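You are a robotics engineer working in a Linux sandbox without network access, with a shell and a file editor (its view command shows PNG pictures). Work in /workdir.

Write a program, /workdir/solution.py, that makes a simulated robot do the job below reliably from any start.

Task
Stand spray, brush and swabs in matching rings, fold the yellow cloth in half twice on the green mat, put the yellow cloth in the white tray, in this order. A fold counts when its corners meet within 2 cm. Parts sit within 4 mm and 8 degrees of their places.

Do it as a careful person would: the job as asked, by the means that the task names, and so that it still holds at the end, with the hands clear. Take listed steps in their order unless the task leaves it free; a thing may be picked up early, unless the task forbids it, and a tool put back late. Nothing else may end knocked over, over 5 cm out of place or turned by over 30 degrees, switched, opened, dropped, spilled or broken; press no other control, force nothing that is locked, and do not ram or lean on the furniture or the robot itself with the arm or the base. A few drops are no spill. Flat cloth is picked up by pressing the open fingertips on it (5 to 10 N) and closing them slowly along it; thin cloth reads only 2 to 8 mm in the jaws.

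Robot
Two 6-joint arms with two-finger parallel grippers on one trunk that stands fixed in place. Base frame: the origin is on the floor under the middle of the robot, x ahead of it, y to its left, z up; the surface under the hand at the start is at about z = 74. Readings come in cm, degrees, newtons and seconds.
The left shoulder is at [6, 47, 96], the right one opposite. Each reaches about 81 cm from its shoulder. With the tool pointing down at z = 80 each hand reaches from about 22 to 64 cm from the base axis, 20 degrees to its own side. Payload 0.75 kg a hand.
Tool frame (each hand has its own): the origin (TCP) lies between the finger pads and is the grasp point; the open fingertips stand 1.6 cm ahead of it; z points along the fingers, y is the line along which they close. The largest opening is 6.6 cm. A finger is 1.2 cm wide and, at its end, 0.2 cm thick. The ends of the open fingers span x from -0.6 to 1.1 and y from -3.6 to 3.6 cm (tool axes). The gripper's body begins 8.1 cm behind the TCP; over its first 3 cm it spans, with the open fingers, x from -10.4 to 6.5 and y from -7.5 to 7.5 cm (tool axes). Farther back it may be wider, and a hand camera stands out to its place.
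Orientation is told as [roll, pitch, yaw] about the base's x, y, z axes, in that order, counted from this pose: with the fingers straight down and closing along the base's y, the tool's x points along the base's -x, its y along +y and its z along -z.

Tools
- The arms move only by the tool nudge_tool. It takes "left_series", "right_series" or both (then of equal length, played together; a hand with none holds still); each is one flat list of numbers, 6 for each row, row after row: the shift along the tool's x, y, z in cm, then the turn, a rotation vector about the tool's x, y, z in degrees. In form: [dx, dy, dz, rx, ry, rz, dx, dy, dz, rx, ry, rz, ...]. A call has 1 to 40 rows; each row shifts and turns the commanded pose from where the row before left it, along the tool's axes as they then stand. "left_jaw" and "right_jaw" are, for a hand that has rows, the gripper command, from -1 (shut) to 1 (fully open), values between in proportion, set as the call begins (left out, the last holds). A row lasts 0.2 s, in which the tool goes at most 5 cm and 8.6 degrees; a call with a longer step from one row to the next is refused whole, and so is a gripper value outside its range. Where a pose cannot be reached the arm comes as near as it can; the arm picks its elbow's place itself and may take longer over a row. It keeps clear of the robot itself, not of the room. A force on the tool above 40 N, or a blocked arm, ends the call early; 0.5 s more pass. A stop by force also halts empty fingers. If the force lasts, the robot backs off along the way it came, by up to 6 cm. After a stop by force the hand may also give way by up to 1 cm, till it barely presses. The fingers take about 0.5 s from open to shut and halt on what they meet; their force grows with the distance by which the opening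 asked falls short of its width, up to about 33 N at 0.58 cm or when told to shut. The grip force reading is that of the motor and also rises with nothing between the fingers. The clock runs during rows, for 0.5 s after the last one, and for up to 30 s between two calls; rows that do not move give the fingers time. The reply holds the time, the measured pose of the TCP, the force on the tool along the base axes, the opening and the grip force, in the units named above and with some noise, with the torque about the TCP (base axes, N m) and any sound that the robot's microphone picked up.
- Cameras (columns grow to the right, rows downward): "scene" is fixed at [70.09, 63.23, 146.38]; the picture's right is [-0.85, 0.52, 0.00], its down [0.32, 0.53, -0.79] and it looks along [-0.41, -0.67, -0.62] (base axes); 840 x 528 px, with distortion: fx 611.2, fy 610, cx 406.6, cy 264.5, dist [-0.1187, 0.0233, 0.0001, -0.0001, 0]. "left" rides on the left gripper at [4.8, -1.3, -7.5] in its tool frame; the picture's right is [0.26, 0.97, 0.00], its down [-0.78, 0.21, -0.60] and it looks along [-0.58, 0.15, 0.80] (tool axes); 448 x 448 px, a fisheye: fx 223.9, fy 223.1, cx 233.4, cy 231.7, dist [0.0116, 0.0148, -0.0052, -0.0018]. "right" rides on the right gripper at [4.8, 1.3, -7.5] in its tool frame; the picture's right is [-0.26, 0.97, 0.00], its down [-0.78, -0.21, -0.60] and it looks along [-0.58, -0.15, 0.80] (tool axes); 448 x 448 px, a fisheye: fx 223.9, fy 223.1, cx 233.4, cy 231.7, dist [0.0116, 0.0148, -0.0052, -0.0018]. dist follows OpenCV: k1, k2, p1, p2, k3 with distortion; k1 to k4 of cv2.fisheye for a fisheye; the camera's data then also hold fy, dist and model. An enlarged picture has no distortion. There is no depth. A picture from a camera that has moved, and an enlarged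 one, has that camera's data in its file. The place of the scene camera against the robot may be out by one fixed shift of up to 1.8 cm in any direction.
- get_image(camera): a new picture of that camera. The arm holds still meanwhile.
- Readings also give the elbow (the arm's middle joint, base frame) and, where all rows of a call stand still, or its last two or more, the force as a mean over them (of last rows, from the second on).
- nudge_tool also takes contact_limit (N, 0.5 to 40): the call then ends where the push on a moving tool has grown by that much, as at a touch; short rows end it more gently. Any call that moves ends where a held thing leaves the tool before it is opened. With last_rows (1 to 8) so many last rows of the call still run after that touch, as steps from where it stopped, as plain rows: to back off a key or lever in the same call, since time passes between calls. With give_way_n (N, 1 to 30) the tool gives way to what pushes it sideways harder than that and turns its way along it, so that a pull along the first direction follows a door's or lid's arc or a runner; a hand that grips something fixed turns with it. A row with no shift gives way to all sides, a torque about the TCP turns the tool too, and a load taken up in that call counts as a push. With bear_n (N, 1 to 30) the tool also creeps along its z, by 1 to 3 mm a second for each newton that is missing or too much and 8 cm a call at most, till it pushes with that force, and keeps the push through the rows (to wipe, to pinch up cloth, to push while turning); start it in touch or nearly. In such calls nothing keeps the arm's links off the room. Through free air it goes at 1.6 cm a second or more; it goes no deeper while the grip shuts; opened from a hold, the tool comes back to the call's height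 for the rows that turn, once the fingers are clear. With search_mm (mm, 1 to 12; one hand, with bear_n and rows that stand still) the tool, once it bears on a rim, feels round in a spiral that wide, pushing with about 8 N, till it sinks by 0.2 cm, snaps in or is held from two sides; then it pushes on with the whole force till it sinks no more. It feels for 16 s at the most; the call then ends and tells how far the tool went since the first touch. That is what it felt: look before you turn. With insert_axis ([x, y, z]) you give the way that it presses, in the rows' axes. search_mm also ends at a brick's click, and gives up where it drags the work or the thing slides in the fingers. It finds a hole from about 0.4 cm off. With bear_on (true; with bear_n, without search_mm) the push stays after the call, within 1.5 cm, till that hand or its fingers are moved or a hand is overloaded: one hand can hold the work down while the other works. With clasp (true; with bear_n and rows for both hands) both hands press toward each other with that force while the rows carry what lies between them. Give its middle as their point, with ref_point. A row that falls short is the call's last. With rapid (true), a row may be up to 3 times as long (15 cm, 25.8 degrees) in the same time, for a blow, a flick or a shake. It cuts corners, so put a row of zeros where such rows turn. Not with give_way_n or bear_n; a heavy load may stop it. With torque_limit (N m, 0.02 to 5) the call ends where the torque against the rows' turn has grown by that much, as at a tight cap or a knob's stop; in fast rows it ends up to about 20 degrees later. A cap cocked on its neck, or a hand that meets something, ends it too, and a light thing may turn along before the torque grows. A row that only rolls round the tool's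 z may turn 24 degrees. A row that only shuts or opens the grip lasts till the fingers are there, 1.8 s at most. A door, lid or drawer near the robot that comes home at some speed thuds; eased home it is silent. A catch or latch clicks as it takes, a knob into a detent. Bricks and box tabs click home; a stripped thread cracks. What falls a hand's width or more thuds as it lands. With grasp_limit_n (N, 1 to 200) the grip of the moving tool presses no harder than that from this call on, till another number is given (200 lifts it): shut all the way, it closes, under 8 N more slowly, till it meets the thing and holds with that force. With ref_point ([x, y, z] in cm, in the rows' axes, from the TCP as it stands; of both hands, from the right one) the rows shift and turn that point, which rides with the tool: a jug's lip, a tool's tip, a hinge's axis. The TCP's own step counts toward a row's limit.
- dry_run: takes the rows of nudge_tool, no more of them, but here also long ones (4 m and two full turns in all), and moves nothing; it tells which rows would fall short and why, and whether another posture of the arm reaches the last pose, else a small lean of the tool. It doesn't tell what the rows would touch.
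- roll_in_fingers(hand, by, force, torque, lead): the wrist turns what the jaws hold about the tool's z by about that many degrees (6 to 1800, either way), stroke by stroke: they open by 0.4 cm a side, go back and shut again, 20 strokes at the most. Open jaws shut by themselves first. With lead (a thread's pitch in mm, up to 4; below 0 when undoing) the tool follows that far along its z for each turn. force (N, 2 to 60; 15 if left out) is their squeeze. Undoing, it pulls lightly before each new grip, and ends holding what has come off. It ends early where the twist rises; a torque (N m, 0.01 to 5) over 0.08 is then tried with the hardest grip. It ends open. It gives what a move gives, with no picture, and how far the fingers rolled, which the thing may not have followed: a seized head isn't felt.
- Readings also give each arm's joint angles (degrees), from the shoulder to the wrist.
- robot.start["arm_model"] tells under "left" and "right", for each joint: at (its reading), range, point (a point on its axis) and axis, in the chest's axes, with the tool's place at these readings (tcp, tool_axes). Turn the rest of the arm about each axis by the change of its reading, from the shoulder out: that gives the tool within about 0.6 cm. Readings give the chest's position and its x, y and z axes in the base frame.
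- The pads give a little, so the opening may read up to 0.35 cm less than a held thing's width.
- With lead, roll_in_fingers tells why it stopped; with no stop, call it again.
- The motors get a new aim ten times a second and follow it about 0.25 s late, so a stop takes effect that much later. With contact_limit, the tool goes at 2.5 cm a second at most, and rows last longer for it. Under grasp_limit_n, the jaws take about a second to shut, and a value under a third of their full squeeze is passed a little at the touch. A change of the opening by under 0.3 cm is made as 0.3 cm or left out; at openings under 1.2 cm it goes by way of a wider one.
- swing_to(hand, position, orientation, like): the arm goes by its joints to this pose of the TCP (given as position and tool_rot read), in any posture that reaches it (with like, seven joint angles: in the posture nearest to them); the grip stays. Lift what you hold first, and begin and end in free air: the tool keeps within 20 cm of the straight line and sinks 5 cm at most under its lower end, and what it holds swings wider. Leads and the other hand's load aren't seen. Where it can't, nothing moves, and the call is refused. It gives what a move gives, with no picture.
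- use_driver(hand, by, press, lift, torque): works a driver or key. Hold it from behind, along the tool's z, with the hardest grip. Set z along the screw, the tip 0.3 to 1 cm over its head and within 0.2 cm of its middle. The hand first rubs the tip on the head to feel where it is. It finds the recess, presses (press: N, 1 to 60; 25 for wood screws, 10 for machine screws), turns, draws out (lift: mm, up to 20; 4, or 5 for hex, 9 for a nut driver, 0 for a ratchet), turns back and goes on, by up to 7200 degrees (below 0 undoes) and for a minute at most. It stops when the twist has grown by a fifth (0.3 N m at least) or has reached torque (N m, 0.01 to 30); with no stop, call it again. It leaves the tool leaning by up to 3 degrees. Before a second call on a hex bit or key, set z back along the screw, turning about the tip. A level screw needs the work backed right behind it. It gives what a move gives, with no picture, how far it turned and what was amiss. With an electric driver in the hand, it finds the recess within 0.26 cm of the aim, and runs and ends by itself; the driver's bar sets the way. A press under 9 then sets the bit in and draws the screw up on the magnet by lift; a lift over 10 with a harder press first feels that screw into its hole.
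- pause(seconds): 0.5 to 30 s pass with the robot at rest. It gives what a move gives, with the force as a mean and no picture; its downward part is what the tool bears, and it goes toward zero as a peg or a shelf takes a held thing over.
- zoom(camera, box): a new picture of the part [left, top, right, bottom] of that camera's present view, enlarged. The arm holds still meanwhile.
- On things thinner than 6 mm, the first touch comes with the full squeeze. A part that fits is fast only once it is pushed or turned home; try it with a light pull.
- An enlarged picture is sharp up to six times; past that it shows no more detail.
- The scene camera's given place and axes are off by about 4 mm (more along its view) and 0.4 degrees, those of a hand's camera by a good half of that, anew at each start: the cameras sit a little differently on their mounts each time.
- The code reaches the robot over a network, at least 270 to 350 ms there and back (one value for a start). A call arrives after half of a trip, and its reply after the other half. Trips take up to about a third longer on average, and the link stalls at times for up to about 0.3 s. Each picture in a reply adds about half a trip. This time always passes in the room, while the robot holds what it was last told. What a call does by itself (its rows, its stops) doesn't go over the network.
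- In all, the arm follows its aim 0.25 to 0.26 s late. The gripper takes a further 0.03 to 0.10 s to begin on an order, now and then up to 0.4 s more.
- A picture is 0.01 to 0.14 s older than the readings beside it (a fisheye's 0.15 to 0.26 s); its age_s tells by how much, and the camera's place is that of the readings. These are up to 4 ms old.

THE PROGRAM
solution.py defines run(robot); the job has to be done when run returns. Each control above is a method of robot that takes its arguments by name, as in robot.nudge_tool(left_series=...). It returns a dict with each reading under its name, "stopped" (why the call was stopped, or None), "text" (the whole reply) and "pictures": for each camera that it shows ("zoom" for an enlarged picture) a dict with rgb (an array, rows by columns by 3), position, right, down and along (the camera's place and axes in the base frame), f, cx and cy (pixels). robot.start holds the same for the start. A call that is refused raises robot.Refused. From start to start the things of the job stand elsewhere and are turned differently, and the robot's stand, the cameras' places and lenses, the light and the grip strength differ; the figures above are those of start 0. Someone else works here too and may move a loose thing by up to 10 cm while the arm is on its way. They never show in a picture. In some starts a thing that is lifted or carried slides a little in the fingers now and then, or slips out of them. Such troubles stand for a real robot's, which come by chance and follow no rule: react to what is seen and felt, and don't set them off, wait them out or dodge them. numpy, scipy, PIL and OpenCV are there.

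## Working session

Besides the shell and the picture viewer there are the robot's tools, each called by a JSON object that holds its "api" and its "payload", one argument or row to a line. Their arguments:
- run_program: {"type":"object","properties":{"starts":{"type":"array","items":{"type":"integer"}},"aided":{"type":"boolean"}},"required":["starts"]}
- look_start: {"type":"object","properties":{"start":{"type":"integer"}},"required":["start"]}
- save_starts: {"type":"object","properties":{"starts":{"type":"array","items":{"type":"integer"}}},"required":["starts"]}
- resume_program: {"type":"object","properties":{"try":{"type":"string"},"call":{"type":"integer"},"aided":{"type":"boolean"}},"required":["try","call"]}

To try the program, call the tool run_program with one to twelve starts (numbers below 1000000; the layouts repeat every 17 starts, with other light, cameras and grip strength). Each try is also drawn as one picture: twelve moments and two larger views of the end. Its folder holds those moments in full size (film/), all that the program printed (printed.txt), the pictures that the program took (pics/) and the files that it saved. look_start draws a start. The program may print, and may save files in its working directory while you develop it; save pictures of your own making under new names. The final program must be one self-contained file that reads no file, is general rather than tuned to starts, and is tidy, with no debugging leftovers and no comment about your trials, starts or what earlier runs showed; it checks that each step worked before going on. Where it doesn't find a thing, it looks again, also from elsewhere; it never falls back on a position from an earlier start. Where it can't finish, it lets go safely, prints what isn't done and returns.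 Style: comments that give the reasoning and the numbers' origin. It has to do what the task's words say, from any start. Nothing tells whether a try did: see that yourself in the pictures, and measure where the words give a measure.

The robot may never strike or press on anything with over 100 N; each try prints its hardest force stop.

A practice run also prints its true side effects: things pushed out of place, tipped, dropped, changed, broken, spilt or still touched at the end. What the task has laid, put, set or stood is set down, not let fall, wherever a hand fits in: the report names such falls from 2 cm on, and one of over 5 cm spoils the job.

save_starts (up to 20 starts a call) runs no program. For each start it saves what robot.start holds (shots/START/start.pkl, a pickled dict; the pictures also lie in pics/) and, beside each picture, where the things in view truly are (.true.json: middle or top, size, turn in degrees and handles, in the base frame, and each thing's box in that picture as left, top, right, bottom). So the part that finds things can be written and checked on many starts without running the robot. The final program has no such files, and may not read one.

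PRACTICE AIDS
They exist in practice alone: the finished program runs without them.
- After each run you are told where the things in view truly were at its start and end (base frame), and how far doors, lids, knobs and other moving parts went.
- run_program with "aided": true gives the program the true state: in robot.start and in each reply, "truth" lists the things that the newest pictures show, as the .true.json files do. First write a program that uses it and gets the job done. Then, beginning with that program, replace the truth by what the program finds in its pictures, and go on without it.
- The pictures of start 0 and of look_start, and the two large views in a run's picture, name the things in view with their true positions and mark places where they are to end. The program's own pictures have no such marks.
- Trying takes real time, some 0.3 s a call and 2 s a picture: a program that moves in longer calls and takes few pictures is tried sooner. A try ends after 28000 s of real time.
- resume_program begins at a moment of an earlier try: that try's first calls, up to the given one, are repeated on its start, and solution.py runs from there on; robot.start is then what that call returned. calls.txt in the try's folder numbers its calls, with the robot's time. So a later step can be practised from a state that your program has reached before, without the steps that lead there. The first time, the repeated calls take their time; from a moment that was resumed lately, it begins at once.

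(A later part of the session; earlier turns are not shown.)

```bash
cd /workdir/src; cat d_solids.py e_bench.py
```

```text
# ---------------------------------------------------------------- round things and their rings

class Item:
    """A round thing that goes into the ring of its colour. All sizes are measured on the things."""

    def __init__(self, name, colour, radius, body, crown, height, grip, slot, telltale):
        self.name, self.colour = name, colour
        self.radius, self.body = radius, body       # the coloured cylinder
        self.crown, self.height = crown, height     # radius and top of the cap, bristles or swab heads
        self.grip = grip                            # where the fingers take it, from its foot
        self.slot = slot                            # its ring's place, left of the middle ring
        self.telltale = telltale                    # colour and height of a part that shows well over the ring
        self.bore, self.rim = radius + 0.075, radius + 0.405

    def outline(self, foot, axis, eye):
        """The edges of the coloured cylinder: (colour, points, outward normals)."""
        edge = limb(foot, axis, self.radius, eye)
        bevel = 0.15
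        foot_seen = (eye - foot) @ axis < 0
        span = (edge, 360 - edge) if foot_seen else (-edge, edge)
        points, normals = arc(foot + axis * bevel, axis, self.radius - bevel, eye, *span, 18)
        return [(self.colour, *flanks(foot, axis, self.radius, 0.3, self.body - 0.3, eye, 16)),
                (self.colour, points + bevel * normals, normals)]

    def outline_over_ring(self, foot, eye):
        return [(self.colour, *flanks(foot, UP, self.radius, RING_HEIGHT + 0.6, self.body - 0.2, eye, 12))]

    def ring_outline(self, foot, eye, filled=False):
        """The ring against the tray, and its lit top face against its shaded walls."""
        edge, top = limb(foot, UP, self.rim, eye), foot + UP * RING_HEIGHT
        near = [(self.colour, *flanks(foot, UP, self.rim, 0.3, RING_HEIGHT - 0.3, eye, 7)),
                (self.colour, *arc(foot, UP, self.rim, eye, -edge, edge, 16)),
                ("white", *arc(top, UP, self.rim, eye, -edge, edge, 16))]
        if filled:
            return near + self.outline_over_ring(foot, eye)
        bore, outward = arc(top, UP, self.bore, eye, 0, 350, 36)
        return near + [(self.colour, *arc(top, UP, self.rim, eye, edge, 360 - edge, 16)), ("white", bore, -outward)]

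    def surface(self, foot, axis):
        return np.r_[tube(foot, axis, self.radius, 0, self.body), tube(foot, axis, self.crown, self.body, self.height)]


# The grip leaves the fingertips over the ring when the thing is home, and lies over its centre of mass.
ITEMS = (Item("spray", "blue", 1.6, 7.8, 1.0, 11.2, 6.0, 6.6, ("blue", 7.2)),
         Item("brush", "red", 1.1, 5.3, 0.95, 8.5, 4.9, 0.0, ("black", 7.7)),
         Item("swabs", "black", 1.4, 6.7, 1.25, 8.0, 5.2, -6.2, ("black", 5.8)))
RING_HEIGHT = 3.0
TRAY_FLOOR, TRAY_RIM = TABLE + 0.4, TABLE + 2.4
TRAY_SIZE, WALL, WELL_SIZE = np.array([25.9, 20.6]), 0.33, 19.9
# From the tray's middle, along it and to its left: the middle ring, and the middle of the well for the cloth.
RING_FROM_MIDDLE, WELL_FROM_MIDDLE = np.array([10.1, -0.2, 0]), np.array([-2.7, 0, 0])


def limb(foot, axis, radius, eye):
    """The angle, from the side that faces the eye, at which a cylinder turns out of sight."""
    return np.degrees(np.arccos(min(radius / length(np.cross(eye - foot, axis)), 0.99)))


def spokes(axis, first, angles):
    angles = np.radians(angles)[:, None]
    return np.cos(angles) * first + np.sin(angles) * np.cross(axis, first)


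def arc(middle, axis, radius, eye, start, end, count):
    """Points of a circle, with the outward normals of the planes in which the eye sees it there."""
    radial = spokes(axis, across(axis, eye - middle), np.linspace(start, end, count))
    points = middle + radius * radial
    normals = unit(np.cross(np.cross(axis, radial), points - eye))
    return points, normals * np.sign((normals * radial).sum(1))[:, None]


def flanks(foot, axis, radius, low, high, eye, count):
    edge = limb(foot, axis, radius, eye)
    normals = np.repeat(spokes(axis, across(axis, eye - foot), [-edge, edge]), count, 0)
    return foot + radius * normals + np.tile(np.linspace(low, high, count), 2)[:, None] * axis, normals


def tube(foot, axis, radius, low, high):
    radial = spokes(axis, across(axis, np.array([0.48, 0.6, 0.64])), np.arange(0, 360, 30))
    levels = np.linspace(low, high, int((high - low) / 0.7) + 2)
    return (foot + radius * radial + levels[:, None, None] * axis).reshape(-1, 3)


# Weights on red, green and blue that make the step from a grey ground to each colour about 1, once it is
# divided by the brightness. "white" is for a lit face beside a shaded one.
TINTS = {"blue": np.array([-3.0, 0, 3.0]), "red": np.array([2.2, -2.2, 0]), "black": -np.ones(3), "white": np.ones(3)}


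def brightness(colours):
    return colours.sum(-1) + 40   # the 40 keeps the grain of dark pixels down


def tint(colours, colour):
    return -np.log(brightness(colours)) if colour == "black" else colours @ TINTS[colour] / brightness(colours)


def contrast(views, outline):
    """How well an outline that may be 3 mm off parts its colour from the ground: 0 to about 1."""
    total, count = 0.0, 10.0   # an outline that is hardly seen gets no high mark
    for view in views:
        for colour, points, normals in outline(view.eye):
            if colour != "white":
                inside, outside = view.colours(points - 0.35 * normals), view.colours(points + 0.35 * normals)
                step = tint(inside, colour) - tint(outside, colour)
                seen = view.shows(points + 0.35 * normals)
                total += np.clip(step / 0.5, -0.5, 1)[seen].sum()
                count += seen.sum()
    return total / count


def coloured(views, colour, points):
    """Which points show a colour in some view."""
    found = np.zeros(points.shape[:-1], bool)
    for view in views:
        colours = view.colours(points)
        if colour == "black":   # no hue to go by: it is what is much darker than most of the picture
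            match = brightness(colours) < 0.58 * np.median(brightness(view.smooth[view.blocked == 0]))
        else:
            match = tint(colours, colour) > 0.5
        found |= match & view.shows(points)
    return found


def table_grid(middle, half, step):
    steps = np.arange(-half, half + 1e-6, step)
    return at_height(middle, TABLE) + np.stack(np.meshgrid(steps, steps, [0.0]), -1).reshape(-1, 3)


def nearest_edges(view, colour, points, normals, reach):
    """How far along its normal each point's edge lies, whether there is one, and the picture's grain in cm."""
    pixel = length(points - view.eye).mean() / view.f[0]
    half, span = max(1.2 * pixel, reach / 8), max(reach, 2.5 * pixel)
    offsets = np.linspace(-span, span, 25)
    inside, outside = (view.colours(points[:, None] + (offsets + side * half)[:, None] * normals[:, None])
                       for side in (-1, 1))
    # From afar only a step toward the right colour counts. Close by, any sharp step does: gloss washes
    # the colour out at a cylinder's sides, and a thing in its ring has the same colour on both.
    steps = (inside - outside) @ TINTS[colour] if reach > 0.2 else 2.5 * length(inside - outside)
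    steps /= brightness(inside.mean(1))[:, None]
    peak = np.argmax(steps * (1 - 0.35 * (offsets / span) ** 2), 1)
    height = steps[np.arange(len(points)), peak]
    mass = np.clip(steps - 0.6 * height[:, None], 0, None) + 1e-9
    mass *= np.abs(offsets - offsets[peak][:, None]) < 1.5 * half
    return mass @ offsets / mass.sum(1), (height > 0.1) & (peak > 0) & (peak < 24), pixel


def fit_edges(views, outline, spread, reach=1.0):
    """Least squares fit of outline(x, view) to the edges in some views, from x = 0 give or take `spread`.

    Returns x and the share of the visible outline that then lies on an edge.
    """
    x, prior = np.zeros(len(spread)), np.diag(np.array(spread, float) ** -2)
    for limit in np.r_[np.geomspace(reach, 0.15, 5), 0.1, 0.1]:
        slopes, misses, weights, fits = [], [], [], []
        for view in views:
            varied = [outline(x + 1e-3 * step, view) for step in np.eye(len(x))]
            for part, (colour, points, normals) in enumerate(outline(x, view)):
                miss, found, pixel = nearest_edges(view, colour, points, normals, limit)
                seen = view.shows(points)
                noise = np.hypot(0.8 * pixel, 0.015)
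                scale = max(limit / 4, noise)
                slopes.append(np.stack([((other[part][1] - points) * normals).sum(1) / 1e-3 for other in varied], 1))
                misses.append(miss)
                weights.append((found & seen) / (1 + (miss / scale) ** 2) ** 2 / noise ** 2)
                fits.append((found & (np.abs(miss) < 1.5 * scale))[seen])
                LOG.edges(view, points, seen, found & (np.abs(miss) < 1.5 * scale), limit == reach and part == 0 and view is views[0])  # dbg
        slopes, misses, weights, fits = map(np.concatenate, (slopes, misses, weights, fits))
        x = x + np.linalg.solve(slopes.T * weights @ slopes + prior, slopes.T @ (weights * misses) - prior @ x)
    LOG.draw(slopes.T * weights @ slopes + prior)  # dbg
    return x, fits.sum() / max(len(fits), 20)


def fit_item(views, item, foot, axis, spread, lean, reach=1.0):
    """An item's foot and axis near a guess, and how well they fit. It leans about the place of the grip."""
    first = across(axis, np.array([0.48, 0.6, 0.64]))
    sideways = np.array([first, np.cross(axis, first)])

    def place(x):
        leant = unit(axis + np.radians(x[3:]) @ sideways)
        return foot + x[:3] + item.grip * (axis - leant), leant

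    x, fit = fit_edges(views, lambda x, view: item.outline(*place(x), view.eye), [*spread, lean, lean], reach)
    return *place(x), fit


class Tray:
    """The tray, placed by the foot of its middle ring and the bearing from its well to its rings."""

    def __init__(self, foot, yaw, filled):
        self.foot, self.yaw, self.filled = foot, yaw, filled   # filled: the items that stand in it
        self.middle = foot - turn(UP * yaw) @ RING_FROM_MIDDLE
        self.well = self.middle + turn(UP * yaw) @ WELL_FROM_MIDDLE

    def ring(self, item):
        return self.foot + heading(self.yaw + 90) * item.slot

    def holds(self, points, margin=0.0):
        local = (points - self.middle) @ turn(UP * self.yaw)
        return (np.abs(local[..., :2]) < TRAY_SIZE / 2 + margin).all(-1)

    def solids(self):
        return ([tube(self.ring(item), UP, item.rim, 2, RING_HEIGHT) for item in ITEMS]
                + [item.surface(self.ring(item), UP) for item in self.filled])

    def walls(self):
        """Both edges of the walls' tops, which are lit even where the rings stand in deep shade."""
        (long, wide), points, normals = (TRAY_SIZE - WALL) / 2, [], []
        divider = WELL_FROM_MIDDLE[0] + (WELL_SIZE + WALL) / 2
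        for angle, distance, half in ((0, long, wide), (0, divider, wide), (180, long, wide),
                                      (90, wide, long), (270, wide, long)):
            normal = heading(self.yaw + angle)
            line = np.outer(np.linspace(1 - half, half - 1, 14), np.cross(UP, normal))
            for side in (1, -1):
                points.append(at_height(self.middle, TRAY_RIM) + normal * (distance + side * WALL / 2) + line)
                normals.append(np.tile(normal * side, (14, 1)))
        return "white", np.concatenate(points), np.concatenate(normals)

    def outline(self, eye):
        return [part for item in ITEMS for part in item.ring_outline(self.ring(item), eye, item in self.filled)]

    def fitted(self, view, about, tilt):
        """The tray as a hand's camera shows it near this guess, and how well it fits.

        It lies flat on the table, so what it seems to float or slant is the hand's own error: the shift and
        turn about a point that take this error out are returned too. `tilt` is the first guess of that turn.
        """
        def varied(x):
            tray = Tray(self.foot + [x[0], x[1], 0], self.yaw + x[2], self.filled)
            return tray, UP * x[3], turn([*(tilt + x[4:]), 0])

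        def outline(x, view):
            tray, shift, rotation = varied(x)
            return [(colour, about + (points - about - shift) @ rotation, normals)
                    for colour, points, normals in tray.outline(view.eye) + [tray.walls()]]

        x, fit = fit_edges([view], outline, [1.0, 1.0, 4.0, 0.4, 1.5, 1.5], 1.0)
        return *varied(x), fit


def find_tray(views, grid, filled):
    """The tray from its blue and its red ring, which nothing else matches as a pair; or None."""
    def best_rings(item):
        feet = grid + UP * (TRAY_FLOOR - TABLE)
        wall = tube(np.zeros(3), UP, (item.bore + item.rim) / 2, RING_HEIGHT, RING_HEIGHT)[:12]
        feet = feet[coloured(views, item.colour, feet + UP * 2.2)]
        feet = feet[coloured(views, item.colour, feet[:, None] + wall).mean(1) > 0.4]
        marks = [contrast(views, lambda eye: item.ring_outline(foot, eye, item in filled)) for foot in feet]
        return feet[np.argsort(marks)[::-1][:25]]

    blue, red = ITEMS[:2]
    reds, blues = best_rings(red), best_rings(blue)
    trays = [Tray(r, bearing(b - r) - 90, filled) for r in reds for b in blues
             if abs(length(b - r) - blue.slot) < 0.4]
    marks = [contrast(views, tray.outline) for tray in trays]
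    P('tray marks', len(reds), len(blues), len(trays), np.max(marks, initial=0))  # dbg
    return trays[np.argmax(marks)] if trays and max(marks) > 0.3 else None


def find_standing(views, item, grid):
    """The best place on the grid for an upright item; None if nothing there looks like it."""
    feet = grid[coloured(views, item.colour, grid + UP * 1.5)]
    feet = feet[coloured(views, item.colour, feet[:, None] + np.outer([0.3, 3.0, item.body - 0.6], UP)).sum(1) >= 2]
    marks = [contrast(views, lambda eye: item.outline(foot, UP, eye)) for foot in feet]
    return feet[np.argmax(marks)] if marks and max(marks) > 0.3 else None


# ---------------------------------------------------------------- room for the gripper

# Lower and upper corners in the tool frame: the fingers' rail, the wrist, and the housing and the
# camera that stand out on either side (the camera is taken on both sides of the middle).
GRIPPER_BOXES = np.array([[[-3.2, -7.7, -12.0], [3.2, 7.7, -8.1]], [[-4.0, -4.0, -24.0], [4.0, 4.0, -12.0]],
                          [[-10.8, -2.6, -14.0], [-3.0, 2.6, -8.1]], [[3.0, -2.8, -10.0], [6.5, 2.8, -6.5]]])


def clearance(pose, opening, points):
    """The least distance from the gripper to some points."""
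    local = (points - pose[0]) @ pose[1]
    x, y, z = np.abs(local[:, 0]), np.abs(local[:, 1]) - opening / 2, local[:, 2]
    width = np.clip((TIP - z) / 5.1, 0, 1)   # the wedge of finger_corners
    beyond = np.c_[x - 0.6 - 2.1 * width, np.maximum(-y, y - 0.3 - 2.4 * width), np.maximum(z - TIP, -8.1 - z)]
    boxes = np.maximum(GRIPPER_BOXES[:, :1] - local, local - GRIPPER_BOXES[:, 1:])
    outside = np.concatenate([beyond[None], boxes])
    return (length(np.maximum(outside, 0)) + np.minimum(outside.max(-1), 0)).min()


def backed(pose, distance):
    return pose[0] - distance * pose[1][:, 2], pose[1]


def raised(pose, height):
    return pose[0] + UP * height, pose[1]


# ---------------------------------------------------------------- what is known of the bench

TRAVEL = TABLE + 16.5   # at this height of the TCP the whole hand clears the standing spray
GOOD_FIT = 0.55         # a right fit has 0.7 and more of its outline on edges, a wrong one under 0.5
# From one posture to the next a hand's error changes by up to 5 degrees, and a fit finds its way over 2.
TILTS = sorted((np.array([x, y]) for x in (0, 3, -3) for y in (0, 2.5, -2.5, 5, -5)), key=length)


class Bench:
    """Where the mat, the tray and the loose items were last seen, and the ways to look for them."""

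    def __init__(self, robot):
        self.rig = Rig(robot)
        self.left, self.right = self.rig.hands
        self.mat = self.tray = None
        self.places = {}     # (foot, axis) of each item that isn't in its ring
        self.filled = []     # the items that are

    def locate(self, hand, spread=(0.4, 1.5)):
        """Correct a hand's pose by what its camera sees of the mat; returns the corrected view."""
        view = self.rig.look(hand)
        about = hand.pose[0]
        shift, rotation, count = register(view, self.mat, about, spread)
        P('locate', hand.name, shift, turn_vector(rotation), count)  # dbg
        if count < 60:
            return view
        hand.correct(shift, rotation)
        return view.moved(shift, rotation, about)

    def survey(self):
        """Find the mat, and calibrate all three cameras on it."""
        scene = self.rig.look()
        self.mat = find_mat(scene)
        if self.mat is None:
            # The arms may hide it: with the hands apart, any of the cameras will do.
            self.rig.move({hand: [(np.array([32, 22 * hand.side, TABLE + 30]), tool_axes(0))] for hand in self.rig.hands})
            scene = self.rig.look()
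            self.mat = find_mat(scene) or find_mat(self.rig.look(self.left)) or find_mat(self.rig.look(self.right))
        if self.mat is None:
            raise Trouble("the green mat was not found")
        self.rig.move({hand: [(self.mat.middle + [-10, 13 * hand.side, 18], tool_axes(0))] for hand in self.rig.hands},
                      step=4.5, hold=1)
        for hand in self.rig.hands:
            self.locate(hand, (2.0, 5.0))
        # The arms know the base frame better than the scene camera does, so the mat is placed by them.
        common = at_height((self.left.shift + self.right.shift) / 2, 0)
        self.mat = Mat(self.mat.middle - common, self.mat.yaw)
        for hand in self.rig.hands:
            hand.correct(-common, np.eye(3))
        self.rig.scene_error = register(scene, self.mat, scene.eye, (2.0, 0.5))[:2]
        P('mat', self.mat.middle, self.mat.yaw, self.left.shift, self.right.shift)  # dbg

    def parked(self, hand):
        """A pose beside the mat's near corner, out of the other hand's way."""
        return self.mat.middle + [-15, 28 * hand.side, 22], tool_axes(0)

    def park(self, *hands):
        """Take some hands, or both, out of the way."""
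        if self.mat:
            self.travel({hand: self.parked(hand) for hand in hands or self.rig.hands}, step=4.0)

    def travel(self, poses, **options):
        """Take hands to poses by way of the travelling height."""
        def path(hand, goal):
            start, end = (hand.within_reach((at_height(pose[0], max(pose[0][2], TRAVEL)), pose[1]))
                          for pose in (hand.pose, goal))
            point, axes = blend(start, end, 0.5)
            # The shorter way round may lead through the end of the last joint; then take the other.
            twists = [wrap(bearing(pose[1][:, 1]) - 90 - bearing(pose[0] - hand.shoulder))
                      for pose in (start, (point, axes), end)]
            if abs(twists[1] - (twists[0] + twists[2]) / 2) > 90:
                axes = axes @ turn(UP * 180)
            return [start, (point, axes), end, goal]

        stopped = self.rig.move({hand: path(hand, goal) for hand, goal in poses.items()}, hold=1, **options)
        stuck = [hand for hand, goal in poses.items() if length(hand.pose[0] - goal[0]) > 5]
        if stuck and not stopped:
            P('STUCK', [h.name for h in stuck])  # dbg
            for hand in stuck:
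                self.rig.unwind(hand, self.parked(hand))
            self.rig.move({hand: path(hand, goal) for hand, goal in poses.items()}, hold=1, **options)

    def overview(self, spot):
        """Views of a spot from the right hand, above and in front of it, and from the scene camera."""
        hand = self.right
        yaw = bearing(spot - hand.shoulder)
        self.travel({hand: (at_height(spot, TABLE + 19) - heading(yaw) * 9, tool_axes(yaw, 25))},
                    jaws={hand: FULL_OPENING}, step=4.0)
        return [self.locate(hand), self.rig.look()]

    def overviews(self, spot):
        """One overview after another: first of a spot, then of the places round it."""
        for offset in ((0, 0), (4, 13), (4, -13), (-14, 8), (-14, -14), (0, 0)):
            yield self.overview(spot + np.r_[offset, 0])

    def work_area(self):
        """The table as far as the right hand reaches."""
        grid = table_grid(self.right.shoulder, 80, 0.4)
        return grid[(length(grid - at_height(self.right.shoulder, TABLE)) < 80) & (grid[:, 0] > 20)]

    def find_tray(self):
        if not any(self.see_tray(views) for views in self.overviews(self.beyond_tray())):
            raise Trouble("the white tray was not found")

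    def see_tray(self, views):
        """Follow the tray in the first view, the right hand's, or else look for it anew in all.

        Tells whether it was seen. If so, the hand's pose and that view are corrected by it.
        """
        def guesses():
            yield self.tray
            yield find_tray(views, self.work_area(), self.filled)

        about, fits = self.right.pose[0], []
        for guess, tilt in ((guess, tilt) for guess in guesses() if guess for tilt in TILTS):
            fits.append(guess.fitted(views[0], about, tilt))
            if fits[-1][-1] > 0.72:
                break
        tray, shift, rotation, fit = max(fits, key=lambda fitted: fitted[-1], default=(None, None, None, 0))
        if tray: P('tray', len(fits), tray.foot[:2], round(tray.yaw, 1), round(fit, 2), 'hand', shift[2].round(2), turn_vector(rotation)[:2].round(1), TRUE('white tray'))  # dbg
        if fit > GOOD_FIT:
            self.tray, views[0] = tray, views[0].moved(shift, rotation, about)
            self.right.correct(shift, rotation)
        return fit > GOOD_FIT

    def beyond_tray(self):
        """The spot from which the rings and the things behind them show in one picture."""
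        self.tray = self.tray or find_tray([self.rig.look()], self.work_area(), self.filled)
        if self.tray is None:
            return self.mat.middle + [8, -MAT_SIZE * 0.8, 0]   # the right arm's own part of the table
        return self.tray.foot + heading(self.tray.yaw) * 8

    def see_items(self, views):
        """Note which items stand in their rings and where the others are; those not seen are forgotten."""
        grid = self.work_area()
        grid = grid[~self.tray.holds(grid, 0.5) & (length(grid - self.tray.foot) < 40)]
        self.places = {}
        # Both views together leave the least doubt, but the two cameras may disagree by more than a thing's radius.
        for some in (views, views[:1]):
            for item in ITEMS:
                foot = None if item in self.filled or item in self.places else find_standing(some, item, grid)
                if foot is not None:
                    foot, _, fit = fit_item(views[:1], item, foot, UP, (1, 1, 0.3), 0.1, 0.8)
                    P('found', item.name, foot, len(some), round(fit, 2), TRUE(NAMES[item.name]))  # dbg
                    if fit > GOOD_FIT:
                        self.places[item] = foot, UP

    def solids(self, but=None):
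        """Points on the rings and on the items, a list for each."""
        return self.tray.solids() + [item.surface(*place) for item, place in self.places.items() if item is not but]

    def obstacles(self, but=None):
        return np.concatenate(self.solids(but))
```

```bash
cd /workdir/src; cat f_items.py z_main.py z_items.py
```

```text
# ---------------------------------------------------------------- standing an item in its ring

PAD = np.array([0.0, 0.0, 0.6])   # the middle of the pads' flat ends, in the tool frame
CAMERA = np.array([4.8, 1.3, -7.5])   # the right hand's, in the tool frame
SQUEEZE = 25                      # newtons: firm, and under the full 33 that could dent a thin tube


class Stander:
    """Takes one item with the right hand and stands it in its ring."""

    def __init__(self, bench, item):
        self.bench, self.rig, self.hand, self.item = bench, bench.rig, bench.right, item
        self.held = None     # foot and axis in the tool frame
        self.origin = None   # where its foot stood
        self.tried = []      # the yaws of earlier grips

    def run(self):
        for _ in range(6):
            if not self.find() or (self.pick() and self.insert() and self.is_home()):
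                self.bench.filled.append(self.item)
                return
            self.put_back()
        raise Trouble(f"the {self.item.name} could not be stood in the ring")

    def find(self):
        """Look for the item. Returns False if it turns out to stand in its ring."""
        for views in self.bench.overviews(self.bench.beyond_tray()):
            if self.bench.see_tray(views):
                self.bench.see_items(views)
                if self.item in self.bench.places:
                    return True
                if self.is_home():
                    return False
        raise Trouble(f"the {self.item.name} or the tray was not found")

    def grip_pose(self, foot, axes):
        return foot + UP * self.item.grip - axes @ PAD, axes

    def plan_grip(self, foot):
        """The axes and opening that leave most room round the upright item, and a free view of it.

        The tool leans 25 degrees or more in the plane of its pads: that gives reach, keeps the pads along
        the item, lifts the housing over its top and shows its foot to the camera.
        """
        hand, others, radial = self.hand, self.bench.obstacles(self.item), bearing(foot - self.hand.shoulder)
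        best, near = (-np.inf,), cKDTree(others)
        for yaw in radial + np.arange(-70, 71, 7):
            for lean in range(25, 55, 3):
                pose = self.grip_pose(foot, tool_axes(yaw, lean))
                if not (hand.reaches(pose) and hand.reaches(raised(pose, 8))):
                    continue
                sight = near.query(np.linspace(pose[0] + pose[1] @ CAMERA, foot, 20))[0].min()
                repeats = sum(abs(yaw - earlier) < 15 for earlier in self.tried)
                liking = 0.4 * min(sight, 1.5) - 0.5 * repeats - 0.004 * abs(yaw - radial) - 0.015 * lean
                for play in (1.1, 0.8, 0.5):
                    opening = 2 * (self.item.radius + play)
                    room = min(clearance(p, opening, others) for p in (pose, backed(pose, 2), backed(pose, 5)))
                    mark = liking + min(room, 1.2) + 3 * min(room - 0.7, 0) + 0.6 * play   # the hand is 0.5 cm unsure
                    if mark > best[0]:
                        best = mark, yaw, pose[1], opening
                        P_ = np.round([room, yaw, lean, play, sight], 1)  # dbg
        if len(best) == 1:
            raise Trouble(f"the {self.item.name} is out of reach")
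        P('plan', self.item.name, P_)  # dbg
        self.tried.append(best[1])
        return best[2:]

    def pick(self):
        """Close in on the item with a fresh look before each step, since it may have been moved."""
        hand, rig, item = self.hand, self.rig, self.item
        foot = self.bench.places[item][0]
        axes, opening = self.plan_grip(foot)
        self.bench.travel({hand: backed(self.grip_pose(foot, axes), 9)}, jaws={hand: opening})
        for back, reach in ((3.0, 1.2), (0.0, 0.6), (0.0, 0.6)):
            view = rig.look(hand)
            for solid in self.bench.solids(item):
                if length((solid.mean(0) - view.eye)[:2]) < length((foot - view.eye)[:2]):   # it stands in front
                    view.block(solid, margin=0.02 * view.f[0])
            foot, _, fit = fit_item([view], item, foot, UP, (0.8, 0.8, 0.4), 0.5, reach)
            P('see', item.name, foot, round(fit, 2), TRUE(NAMES[item.name]))  # dbg
            if fit < GOOD_FIT:
                return self.withdraw(opening)
            pose = backed(self.grip_pose(foot, axes), back)
            if length(pose[0] - hand.pose[0]) > 1:
                rig.move({hand: [pose]}, step=1.5, hold=1)
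            elif length(pose[0] - hand.pose[0]) > 0.4:
                # A short step gets lost in the joints' friction; coming down anew lands within 1 mm.
                rig.move({hand: [backed(pose, 2), pose]}, step=1.0, hold=1)
        self.held, self.origin = self.in_hand(foot, UP), at_height(foot, TABLE)
        rig.stay([hand], 4, jaws={hand: 0}, grasp_limit_n=SQUEEZE)
        SHOW('gripped', hand)  # dbg
        # The pads give, so the opening reads up to 0.35 cm under the item's width.
        return -0.5 < hand.opening - 2 * item.radius < 0.3 or self.withdraw(opening)

    def holding(self):
        """Also if it has slid down to its narrow top."""
        return self.held is not None and self.hand.opening > 1.0

    def withdraw(self, opening):
        """Open and back out along the fingers, the way they came. Returns False, for a step that failed."""
        self.rig.stay([self.hand], 4, jaws={self.hand: opening})
        pose, self.held = self.hand.pose, None
        self.rig.move({self.hand: [raised(backed(pose, 2), 1), raised(backed(pose, 8), 2)]}, step=1.2)
        return False

    def in_hand(self, foot, axis):
        point, axes = self.hand.pose
        return (foot - point) @ axes, axis @ axes

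    def in_world(self, pose=None):
        point, axes = pose or self.hand.pose
        return point + axes @ self.held[0], axes @ self.held[1]

    def see_held(self):
        """Measure how the item sits in the fingers now; it may have slid or turned in them."""
        def fitted(slid, turned):
            """It can only slide along itself and turn in the plane of the pads."""
            foot, axis = self.in_world()
            grip, axis = foot + axis * item.grip, turn(self.hand.pose[1][:, 1] * turned) @ axis
            return fit_item([view], item, grip - axis * (item.grip + slid), axis, (0.4, 0.4, 0.4), 5.0, 0.8)

        item, view = self.item, self.rig.look(self.hand)
        fits = [fitted(0, 0)]
        if fits[0][2] < 0.85:
            # Its ring has its colour, and can hide its foot or pass for it. From higher up the two show apart.
            self.rig.move({self.hand: [raised(self.hand.pose, max(TABLE + 12 - self.in_world()[0][2], 0))]}, hold=2)
            view, fits = self.rig.look(self.hand), []
            view.block(tube(self.bench.tray.ring(item), UP, item.rim + 0.4, 0, RING_HEIGHT))
            for slid, turned in product((0, 1, -1, 2, 3), (0, -10, 10, -20, 20)):
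                fits.append(fitted(slid, turned))
                if fits[-1][2] > 0.85:
                    break
            P('RAISED', len(fits))  # dbg
        foot, axis, _ = max(fits, key=lambda fit: fit[2])
        close = self.rig.enlarge(self.hand, view, [foot, foot + axis * item.grip], item.radius + 0.4)
        foot, axis, fit = fit_item([close], item, foot, axis, (0.4, 0.4, 0.4), 5.0, 0.4)
        new = self.in_hand(foot, axis); P('held', item.name, len(fits), round(fit, 2), 'change', new[0] - self.held[0], np.degrees(new[1] - self.held[1]), TRUE(NAMES[item.name]))  # dbg
        if fit > GOOD_FIT:
            self.held = self.in_hand(foot, axis)

    def upright_pose(self, foot, yaw):
        """The pose, at about that yaw, in which the held item stands upright with its foot at a place."""
        axes = tool_axes(yaw, np.degrees(np.arctan2(-self.held[1][0], -self.held[1][2])))
        axes = turn_between(axes @ self.held[1], UP) @ axes
        return foot - axes @ self.held[0], axes

    def plan_release(self, foot):
        """The yaw that leaves most room to stand the held item at a place, open the fingers and leave."""
        hand, item = self.hand, self.item
        others, radial = self.bench.obstacles(item), bearing(foot - hand.shoulder)
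        others = others[length((others - foot)[:, :2]) > item.rim + 0.1]

        def mark(yaw):
            pose = self.upright_pose(foot, yaw)
            if not (hand.reaches(pose) and hand.reaches(raised(pose, 9))):
                return -np.inf
            room = min(clearance(p, 2 * item.radius + 1.4, others) for p in (pose, raised(pose, 3), backed(pose, 3)))
            return min(room, 1.5) - 0.01 * abs(yaw - radial)

        return max(radial + np.arange(-70, 71, 5), key=mark)

    def carry(self, place):
        """Bring the item over a place, no higher than the things on the way ask for. Tells if it is still held."""
        hand, item = self.hand, self.item
        self.yaw, others = self.plan_release(place), self.bench.obstacles(item)
        near = cKDTree(np.r_[others, others + UP * 2])   # it may slide 2 cm down in the fingers on the way
        for height in np.arange(7, 16.1, 1.5):
            start = raised(hand.pose, TABLE + height - self.in_world()[0][2])
            end = self.upright_pose(at_height(place, TABLE + height), self.yaw)
            way = [blend(start, end, share) for share in np.linspace(0, 1, 15)]
            if all(clearance(pose, hand.opening, others) > 1.5
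                   and near.query(item.surface(*self.in_world(pose)))[0].min() > 1.2 for pose in way):
                break
        P('carry', height, round(self.yaw))  # dbg
        self.rig.move({hand: [start, end]}, step=1.8, hold=1)
        return self.holding()

    def put_back(self):
        """Stand the item where it was taken from, if it is still in the fingers."""
        if self.holding() and self.carry(self.origin):
            P('PUT BACK')  # dbg
            self.see_held()
            self.lower(self.origin, [1.5], 0.8)
            self.rig.stay([self.hand], 10, bear_n=3, insert_axis=(-UP @ self.hand.pose[1]).tolist())
            self.rig.ease([self.hand])
            self.withdraw(2 * self.item.radius + 1.4)

    def see_ring(self):
        """The foot of the held item's ring, or None. The whole tray places it within 1 mm, a close look finer."""
        def unblocked(view):
            view.block(self.item.surface(*self.in_world()), margin=0.01 * view.f[0])
            return view

        views = [unblocked(self.rig.look(self.hand))]
        if not self.bench.see_tray(views):
            return None
        ring = self.bench.tray.ring(self.item)
        close = self.rig.enlarge(self.hand, views[0], [ring, ring + UP * RING_HEIGHT], self.item.rim + 0.6)
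        x, fit = fit_edges([unblocked(close)], lambda x, view: self.item.ring_outline(ring + x, view.eye),
                           (0.15, 0.15, 0.05), 0.3)
        P('  ring', ring, x, round(fit, 2))  # dbg
        return ring + x if fit > GOOD_FIT else ring

    def lower(self, foot, heights, step, **options):
        """Take the upright item's foot through some heights over a place; returns how far it stays above."""
        self.rig.move({self.hand: [self.upright_pose(foot + UP * h, self.yaw) for h in heights]},
                      step=step, hold=1, **options)
        return self.in_world()[0][2] - foot[2] - heights[-1]

    def insert(self):
        """Lower the item into its ring and let go.

        The ring leaves 0.75 mm of play, and the bevel of the item's foot finds it from 2 mm off. The hand's
        camera sees both, so its own error drops out. A foot that lands on the rim stays behind its aim; it
        is lifted, measured again and tried beside.
        """
        bench, item = self.bench, self.item
        self.carry(bench.tray.ring(item))
        for offset in [np.zeros(3)] * 2 + [heading(angle) * 0.17 for angle in (0, 180, 90, 270, 45, 225)]:
            if not self.holding():
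                return False
            self.see_held()
            ring = self.see_ring()
            if ring is None:
                # The tray has been moved: look from higher up, and go there.
                self.lower(self.in_world()[0], [TABLE + 13.5 - self.in_world()[0][2]], 1.8)
                if bench.see_tray([self.rig.look(self.hand), self.rig.look()]):
                    self.carry(bench.tray.ring(item))
                continue
            self.lower(ring + offset, [max(self.in_world()[0][2] - ring[2], RING_HEIGHT + 2), RING_HEIGHT + 1.2], 0.8)
            ring = self.see_ring()
            if ring is None:
                continue
            behind = self.lower(ring + offset, [RING_HEIGHT + 0.7, RING_HEIGHT - 0.7], 0.25, pressing=True)
            P('ENTER', item.name, offset[:2], self.in_world()[0] - ring, LOG.calls[-1]['right']['F'])  # dbg
            if behind < 0.45 and self.lower(ring, [1.2], 0.4, pressing=True) < 0.6:
                # If it sits high in the fingers, these stop over the rim and it slides down the last millimetres.
                tips = self.hand.pose[0] + finger_corners(self.hand.opening, 1) @ self.hand.pose[1].T
                lowest = max(RING_HEIGHT + 0.15 + self.in_world()[0][2] - tips[:, 2].min(), -0.2)
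                behind = self.lower(ring, [lowest], 0.4, pressing=True)
                P('HOME', self.in_world()[0] - ring, LOG.calls[-1]['right']['F'])  # dbg
                if behind + lowest < 1.2:
                    self.rig.ease([self.hand])
                    self.withdraw(2 * item.radius + 1.4)
                    return True
            self.lower(ring, [RING_HEIGHT + 2.4], 0.6)
        return False

    def is_home(self):
        """Whether the item shows over its ring. From 30 degrees above the table, the ring can't pass for it."""
        bench, hand, item = self.bench, self.hand, self.item
        ring, (colour, height) = bench.tray.ring(item), item.telltale
        yaw = bearing(ring - hand.shoulder)
        bench.travel({hand: (at_height(ring, TABLE + 12) - heading(yaw) * 14, tool_axes(yaw, 30))},
                     jaws={hand: FULL_OPENING})
        views = [bench.locate(hand)]
        bench.see_tray(views)
        # A patch on its front, wide enough for what is left of the hand's error.
        front = bench.tray.ring(item) - heading(yaw) * item.radius + UP * height
        patch = np.array([front + heading(yaw + 90) * side + UP * rise
                          for side in np.linspace(-1, 1, 5) for rise in (-0.5, 0, 0.5)])
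        share = coloured(views, colour, patch).mean()
        P('RESULT', self.item.name, round(share, 2), TRUE(NAMES[self.item.name]), TRUE('white tray'))  # dbg
        return share > 0.15   # an item in its ring fills 0.3 of it and more


V = dict(bias=np.zeros(2))  # dbg
# ---------------------------------------------------------------- the job

def run(robot):
    robot = LOG.wrap(robot)  # dbg
    bench = Bench(robot)
    standers, folder = [Stander(bench, item) for item in ITEMS], Folder(bench)
    steps = [(f"stand the {stander.item.name} in the {stander.item.colour} ring", stander.run) for stander in standers]
    steps += [("fold the cloth in half", folder.first_fold), ("fold it in half again", folder.second_fold),
              ("put it in the tray", folder.put_in_tray)]
    try:
        bench.survey()
        bench.park(bench.left)
        while steps:
            steps[0][1]()
            steps.pop(0)
        # The work on the cloth passes close to the rings.
        knocked = [stander.item.name for stander in standers if not stander.is_home()]
        print(f"Not done: no longer in its ring: {', '.join(knocked)}." if knocked else "The job is done.")
    except (Trouble, robot.Refused) as trouble:
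        print(f"Stopped: {trouble}. Not done: {'; '.join(name for name, _ in steps)}.")
        P('Trouble', trouble)  # dbg
    except Exception:  # dbg
        import traceback; P('Error', traceback.format_exc()[-900:].replace('\n', ' '))  # dbg
    # Whatever is still in the fingers is set down, and the hands are taken clear.
    for clear_up in [stander.put_back for stander in standers] + [folder.put_down, bench.park]:
        try:
            clear_up()
        except (Trouble, robot.Refused) as trouble:
            print(f"While clearing up: {trouble}.")
    LOG.save()  # dbg
def run(robot):
    robot = LOG.wrap(robot); LOG.drawing = False
    try:
        bench = Bench(robot)
        bench.survey()
        bench.rig.move({bench.left: [bench.parked(bench.left)]}, step=4.5)
        for item in ITEMS:
            Stander(bench, item).run()
    except Exception as e:
        import traceback; P('TROUBLE', traceback.format_exc()[-900:])
    finally:
        LOG.save()
```

```bash
cd /workdir/src; cat g_cloth.py
```

```text
# ---------------------------------------------------------------- seeing the cloth

LAYER = 0.2   # the cloth's thickness


def level(vector):
    return at_height(vector, 0)


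def is_cloth(view, points):
    """Red against blue tells the cloth (0.28 and more) from mat and tray (under 0.05), also in the shade."""
    red, _, blue = np.moveaxis(view.colours(points), -1, 0)
    return (red - blue) / (red + blue + 20) > 0.13


def cloth_outline(views, mat, z):
    """The outline of what is yellow in some view and green in none; None if the mat has no more than a scrap of it."""
    step, half = 0.2, 36
    grid = table_grid(mat.middle, half, step) + UP * (z - TABLE)
    on_mat, side = mat.holds(grid), round(len(grid) ** 0.5)
    yellow, green = np.zeros((2, len(grid)), bool)
    for view in views:
        colours, shown = view.colours(grid), view.shows(grid)
        hue, found = hsv(colours)[0], is_yellow(colours) & shown
        if (found & on_mat).any():
            # A colour cast can lift the wooden top beside the table to hue 44, but it stays 10 under the cloth.
            yellow |= found & (hue > min(np.median(hue[found & on_mat]) - 9, 46))
        green |= is_green(colours) & shown
    area = (yellow & ~green).reshape(side, side).astype(np.uint8)
    # The rim of that top may pass for yellow too, but only in strips under 2 cm wide.
    area &= cv2.dilate(cv2.morphologyEx(area, cv2.MORPH_OPEN, np.ones((11, 11))), np.ones((7, 7)))
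    area = cv2.morphologyEx(area, cv2.MORPH_OPEN, np.ones((3, 3)))
    LOG.image(np.dstack([area * 255, yellow.reshape(side, side) * np.uint8(255), green.reshape(side, side) * np.uint8(100)]).transpose(1, 0, 2)[::-1, ::-1].copy(), 'map')  # dbg
    patches = cv2.connectedComponents(area)[1]
    sizes = np.bincount(patches.ravel(), on_mat & (area.ravel() > 0)) * step ** 2
    if sizes.max() < 80:
        return None
    patch = (patches == np.argmax(sizes)).astype(np.uint8)
    contour = cv2.findContours(patch, cv2.RETR_EXTERNAL, cv2.CHAIN_APPROX_NONE)[0][0]
    return grid.reshape(side, side, 3)[contour[:, 0, 1], contour[:, 0, 0]]


class Sheet:
    """The cloth as it lies, open or folded: a four-sided figure.

    Its corners are counted from the near left one: near left, near right, far right, far left.
    """

    def __init__(self, outline):
        self.outline = outline
        yaw = (cv2.minAreaRect(outline[:, :2].astype(np.float32))[2] + 45) % 90 - 45
        self.away, self.left = heading(yaw), heading(yaw + 90)
        self.normals = [(a * self.away, b * self.left) for a, b in ((-1, 1), (-1, -1), (1, -1), (1, 1))]
        self.corners = np.array([outline[np.argmax(outline @ (a + b))] for a, b in self.normals])
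        self.middle = self.corners.mean(0)
        self.size = np.array([np.ptp(outline @ self.away), np.ptp(outline @ self.left)])

    def rim(self, point, out):
        """Where the outline is crossed, going out from a point."""
        offsets = self.outline - point
        beside = np.abs(offsets @ np.cross(UP, out))
        return point + out * (offsets @ out)[beside < beside.min() + 0.8].max()


def rim_in(view, guess, out, reach):
    """Where the cloth's outline crosses the line through a guess; None if it doesn't show there."""
    steps = np.arange(-reach, reach, 0.05)
    lines = guess + np.linspace(-1.5, 1.5, 13)[:, None, None] * np.cross(UP, out) + steps[:, None] * out
    ends = np.argmin(is_cloth(view, lines), 1)
    seen = (ends > 0) & view.shows(lines[np.arange(len(ends)), ends] + 0.2 * out)
    return guess + out * np.median(steps[ends[seen]]) if seen.sum() > 2 else None


def outermost(view, guess, out, reach):
    """The point of the cloth near a guess that lies farthest in a direction; None if its end doesn't show."""
    points = table_grid(guess, reach, 0.05) + UP * (guess[2] - TABLE)
    side = round(len(points) ** 0.5)
    cloth = cv2.morphologyEx(is_cloth(view, points).reshape(side, side).astype(np.uint8), cv2.MORPH_OPEN, np.ones((4, 4)))
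    if not cloth.any():
        return None
    # The floor beyond the table's edge is reddish too: only the patch that lies farthest inward is the cloth.
    patches = cv2.connectedComponents(cloth)[1].ravel()
    points = points[patches == patches[np.argmin(np.where(patches, points @ out, np.inf))]]
    point = points[np.argmax(points @ out)]
    return point if np.abs(point - guess).max() < reach - 0.15 and view.shows(point + 0.2 * unit(out)) else None


def tips_error(view, pose):
    """How far the shut fingertips, dark on the cloth, lie aside from where a hand's camera is told they are."""
    aside, ahead = np.arange(-1, 1.01, 0.02), np.arange(1.6, -0.4, -0.02)
    light = view.colours(pose[0] + np.stack(np.broadcast_arrays(ahead, aside[:, None], TIP), -1) @ pose[1].T).sum(-1)
    free = (light > 0.4 * (light.max() + light.min())).sum(1)
    return pose[1][:, 1] * np.clip(aside[free <= free.min() + 5].mean(), -0.5, 0.5)


def edge_marks(view, guess, out, along):
    """A map round a guess, and on it marks over 0 where an edge that faces `out` runs for 2.5 cm up to the point.

    An edge on the layer under it shows as a thin shadow, 5 % darker or more; the nap varies by 2 %.
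    """
    steps = np.arange(-7.5, 5, 0.05)
    grid = guess + steps[:, None, None] * out + steps[:, None] * along
    light = np.log(view.colours(grid)[..., :2].sum(-1) + 20)
    cloth = is_cloth(view, grid) & view.shows(grid) & view.shows(grid + 0.5 * (out + along))
    before, earlier = np.roll(light, 4, 0), np.roll(light, 8, 0)
    fall = np.clip(before - light - np.maximum(earlier - before, 0), -0.03, 0.05) * np.roll(cloth, 4, 0)
    # Lines of 50 steps, at slants of up to 16 degrees.
    lines = [cv2.line(np.zeros((31, 51), np.float32), (48, 15), (0, 15 + rise), 1) for rise in range(-14, 15)]
    marks = np.max([cv2.filter2D(fall.astype(np.float32), -1, line / line.sum(), anchor=(50, 15)) for line in lines], 0)
    marks[:10] = marks[:, :50] = 0   # here the rolls and the lines leave the map
    return grid, marks - 0.028


def top_corner(view, guess, a, b):
    """The corner of the top layer, where edges that face a and b meet within 5 cm of a guess; or None.

    The top layer hides all that lies within its corner. So it is the innermost of the corners whose two edges
    run on inward past all the others; a lower corner that peeps out at one side has an edge that ends at it.
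    """
    grid, side = edge_marks(view, guess, a, b)
    lip = edge_marks(view, guess, b, a)[1].T
    marks = np.minimum(side, lip)
    count, labels = cv2.connectedComponents((marks > 0).astype(np.uint8))
    # A true corner's mark reaches 0.02; specks of the nap stay under 0.004.
    corners = [np.average(np.argwhere(labels == k), 0, marks[labels == k]).round().astype(int)
               for k in range(1, count) if marks[labels == k].max() > 0.005]
    if not corners:
        return None
    row, column = np.min(corners, 0)
    whole = [(i, j) for i, j in corners if min(side[i - 8:i + 9, column].max(), lip[row, j - 8:j + 9].max()) > 0]
    return grid[tuple(min(whole or corners, key=sum))]


# ---------------------------------------------------------------- touching the cloth

def smooth_step(x):
    x = np.clip(x, 0, 1)
    return x * x * (3 - 2 * x)


class Touch:
    """A hand's stance on the cloth: one fingertip on `spot`, the other toward `out` from it.

    A positive roll lowers the outer fingertip. Of the two yaws that close along `out`, the nearer to `yaw`
    is taken. Both tips must touch, so the tool may lean only in the plane of its pads: by the first of
    `leans`, away from its shoulder, that the arm can take.
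    """

    def __init__(self, hand, spot, out, yaw, roll=0.0, leans=range(0, 41, 2)):
        self.hand, self.spot, self.out, self.roll = hand, spot, out, roll
        self.yaw = min((bearing(out) + 90, bearing(out) - 90), key=lambda choice: abs(wrap(choice - yaw)))
        outward = 1 if abs(wrap(self.yaw - bearing(spot - hand.shoulder))) < 90 else -1
        for self.lean in outward * np.r_[leans, leans[0]]:
            self.axes = self.rolled(roll)
            self.tip = np.array([np.clip(0.06 * self.lean, -0.6, 0.6), 0, TIP])   # leaning, a tip stands on its corner
            # The soft joints make 8 N from a command about 4 cm under the surface, so that must be in reach too.
            if all(hand.reaches(self.pose(spot + UP * height, self.axes)) for height in (-4.5, 5)):
                break

    def rolled(self, roll, share=0.0):
        """The tool's axes at a roll, with a share of the lean taken out."""
        return turn(np.cross(UP, self.out) * roll) @ tool_axes(self.yaw, self.lean * (1 - share))

    def pose(self, point, axes):
        return point - axes @ self.tip, axes

    def within_reach(self, point, axes):
        return self.hand.within_reach(self.pose(point, axes), self.tip)

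    def middle(self, opening):
        """Where the middle between the tips belongs at an opening: the inner one on its spot, neither in the mat."""
        rise, run = opening * np.sin(np.radians(self.roll)), opening * np.cos(np.radians(self.roll))
        return at_height(self.spot + self.out * run / 2, max(self.spot[2], MAT_TOP + rise) - rise / 2)

    @property
    def point(self):
        """The middle between the fingertips."""
        return self.hand.pose[0] + self.hand.pose[1] @ self.tip

    @property
    def holds(self):
        """Cloth in the jaws reads 0.17 or more, empty jaws read 0."""
        return self.hand.opening > 0.12


def hands_of(touches):
    return [touch.hand for touch in touches]


def jaws_of(touches, opening):
    return {touch.hand: opening for touch in touches}


def bearing_down(touches, force):
    """The options of a call that presses straight down, however the tools lean."""
    return {"bear_n": force, "insert_axis": unit(sum(-UP @ t.hand.pose[1] for t in touches)).round(3).tolist()}


class Fingers:
    """The small movements of which all work on the cloth is made, for one hand or for both at once."""

    def __init__(self, bench):
        self.bench, self.rig = bench, bench.rig

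    def hover(self, touches, opening, height=4.5, shut=False):
        """Bring hands over their spots, and let their cameras tell where they truly are."""
        self.bench.travel({t.hand: t.pose(t.middle(opening) + UP * height, t.axes) for t in touches},
                          jaws=jaws_of(touches, 0 if shut else opening))
        return [self.bench.locate(t.hand) for t in touches]

    def press(self, touches, opening, force):
        """Set the fingertips down. Where they stop tells the hand's height better than its camera did."""
        self.rig.move({t.hand: [t.pose(t.middle(opening) + UP * height, t.axes) for height in (2.5, -0.2)]
                       for t in touches}, step=0.6, pressing=True, jaws=jaws_of(touches, opening))
        self.rig.stay(hands_of(touches), 7, **bearing_down(touches, force))
        for t in touches:
            miss = t.point - t.middle(opening)
            P('  touch', t.hand.name, t.lean, miss, LOG.calls[-1][t.hand.name]['F'])  # dbg
            if abs(miss[2]) < 1.2:   # farther off, it isn't the flat cloth that has stopped them
                t.hand.correct(-UP * (miss[2] + 0.07), np.eye(3))   # the cloth gives a little
            t.spot = t.spot + level(miss)
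            t.miss = miss @ t.out  # dbg

    def gather(self, touches, force):
        """Shut slowly while pressing, so that the cloth rises between the fingers."""
        for _ in range(3):   # the call may end early, when the ridge gives way in the jaws
            if not self.rig.stay(hands_of(touches), 14, jaws=jaws_of(touches, 0), grasp_limit_n=7.9,
                                 **bearing_down(touches, force)):
                break
        self.rig.stay(hands_of(touches), 3, jaws=jaws_of(touches, 0), grasp_limit_n=200)

    def sweep(self, touches, opening, force):
        """Shut by small steps while the hands follow, so that the inner fingers stay put."""
        for step in [*np.arange(opening - 0.7, 1.15, -0.7), 0]:   # the gripper takes no finer steps under 1.2
            self.rig.push({t.hand: at_height(t.middle(step) - t.point, (t.middle(step) - t.middle(opening))[2])
                           for t in touches}, 2, jaws=jaws_of(touches, step), grasp_limit_n=200,
                          **bearing_down(touches, force))
            opening = step
        self.rig.stay(hands_of(touches), 3, jaws=jaws_of(touches, 0))

    def drag(self, strokes, z):
        """Slide the top layer with shut fingers, by a (spot, shift) for each hand; the layers under it stay."""
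        touches = []
        for hand, (spot, shift) in strokes.items():
            spot, radial = at_height(spot, z), bearing(spot - hand.shoulder)
            for lean in range(0, 41, 5):
                t = Touch(hand, spot, heading(radial + 90), radial, leans=range(lean, 45, 2))
                if (hand.reaches(t.pose(spot + shift - UP * 4.5, t.axes)) and
                        min(clearance(t.pose(p, t.axes), 0, self.bench.obstacles()) for p in (spot, spot + shift)) > 2):
                    break
            touches.append(t)
        self.hover(touches, 0)
        self.press(touches, 0, 4)
        goals = {t: t.point + strokes[t.hand][1] for t in touches}
        for _ in range(3):   # friction keeps a hand up to 0.5 cm behind its command
            rest = {t.hand: level(goal - t.point) for t, goal in goals.items()}
            most = max(rest[hand] @ unit(shift) for hand, (_, shift) in strokes.items())
            if most < 0.15:
                break
            self.rig.push(rest, int(most / 0.5) + 1, **bearing_down(touches, 4))
            P('  dragged', *[(t.point - goals[t])[:2].round(1) for t in touches])  # dbg
        for t in touches:
            t.spot = t.point
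        self.lift(touches, 3)

    def lift(self, touches, height):
        """Pressing has crept the command down by an unknown length, so it is taken back until the tips rise."""
        for _ in range(5):
            for t in touches:
                t.hand.goal = t.hand.read
            self.rig.move({t.hand: [raised(t.hand.pose, max(height, 1.0))] for t in touches}, step=1.0)
            touches = [t for t in touches if t.point[2] < t.spot[2] + height / 3]
            if not touches:
                break

    def follow(self, touches, place, shares, step=1.2):
        """Lead the fingertips along place(touch, share) = (point, axes)."""
        return self.rig.move({t.hand: [t.within_reach(*place(t, share)) for share in shares] for t in touches},
                             step=step, hold=1)

    def shift(self, touches, offset, step=1.0, **options):
        self.rig.move({t.hand: [t.within_reach(t.point + offset, t.hand.pose[1])] for t in touches}, step=step, **options)

    def let_go(self, touches, opening=2.5):
        self.rig.stay(hands_of(touches), 3, jaws=jaws_of(touches, opening))
        self.shift(touches, UP * 6)

    def put_down(self):
        """Lower any cloth that is still in the fingers, and let go of it."""
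        touches = [Touch(hand, hand.pose[0], heading(0), 0) for hand in self.rig.hands if 0.12 < hand.opening < 1.0]
        if touches:
            self.shift(touches, UP * min(TRAY_RIM + 0.5 - min(t.point[2] for t in touches), 0))
            self.let_go(touches)
```

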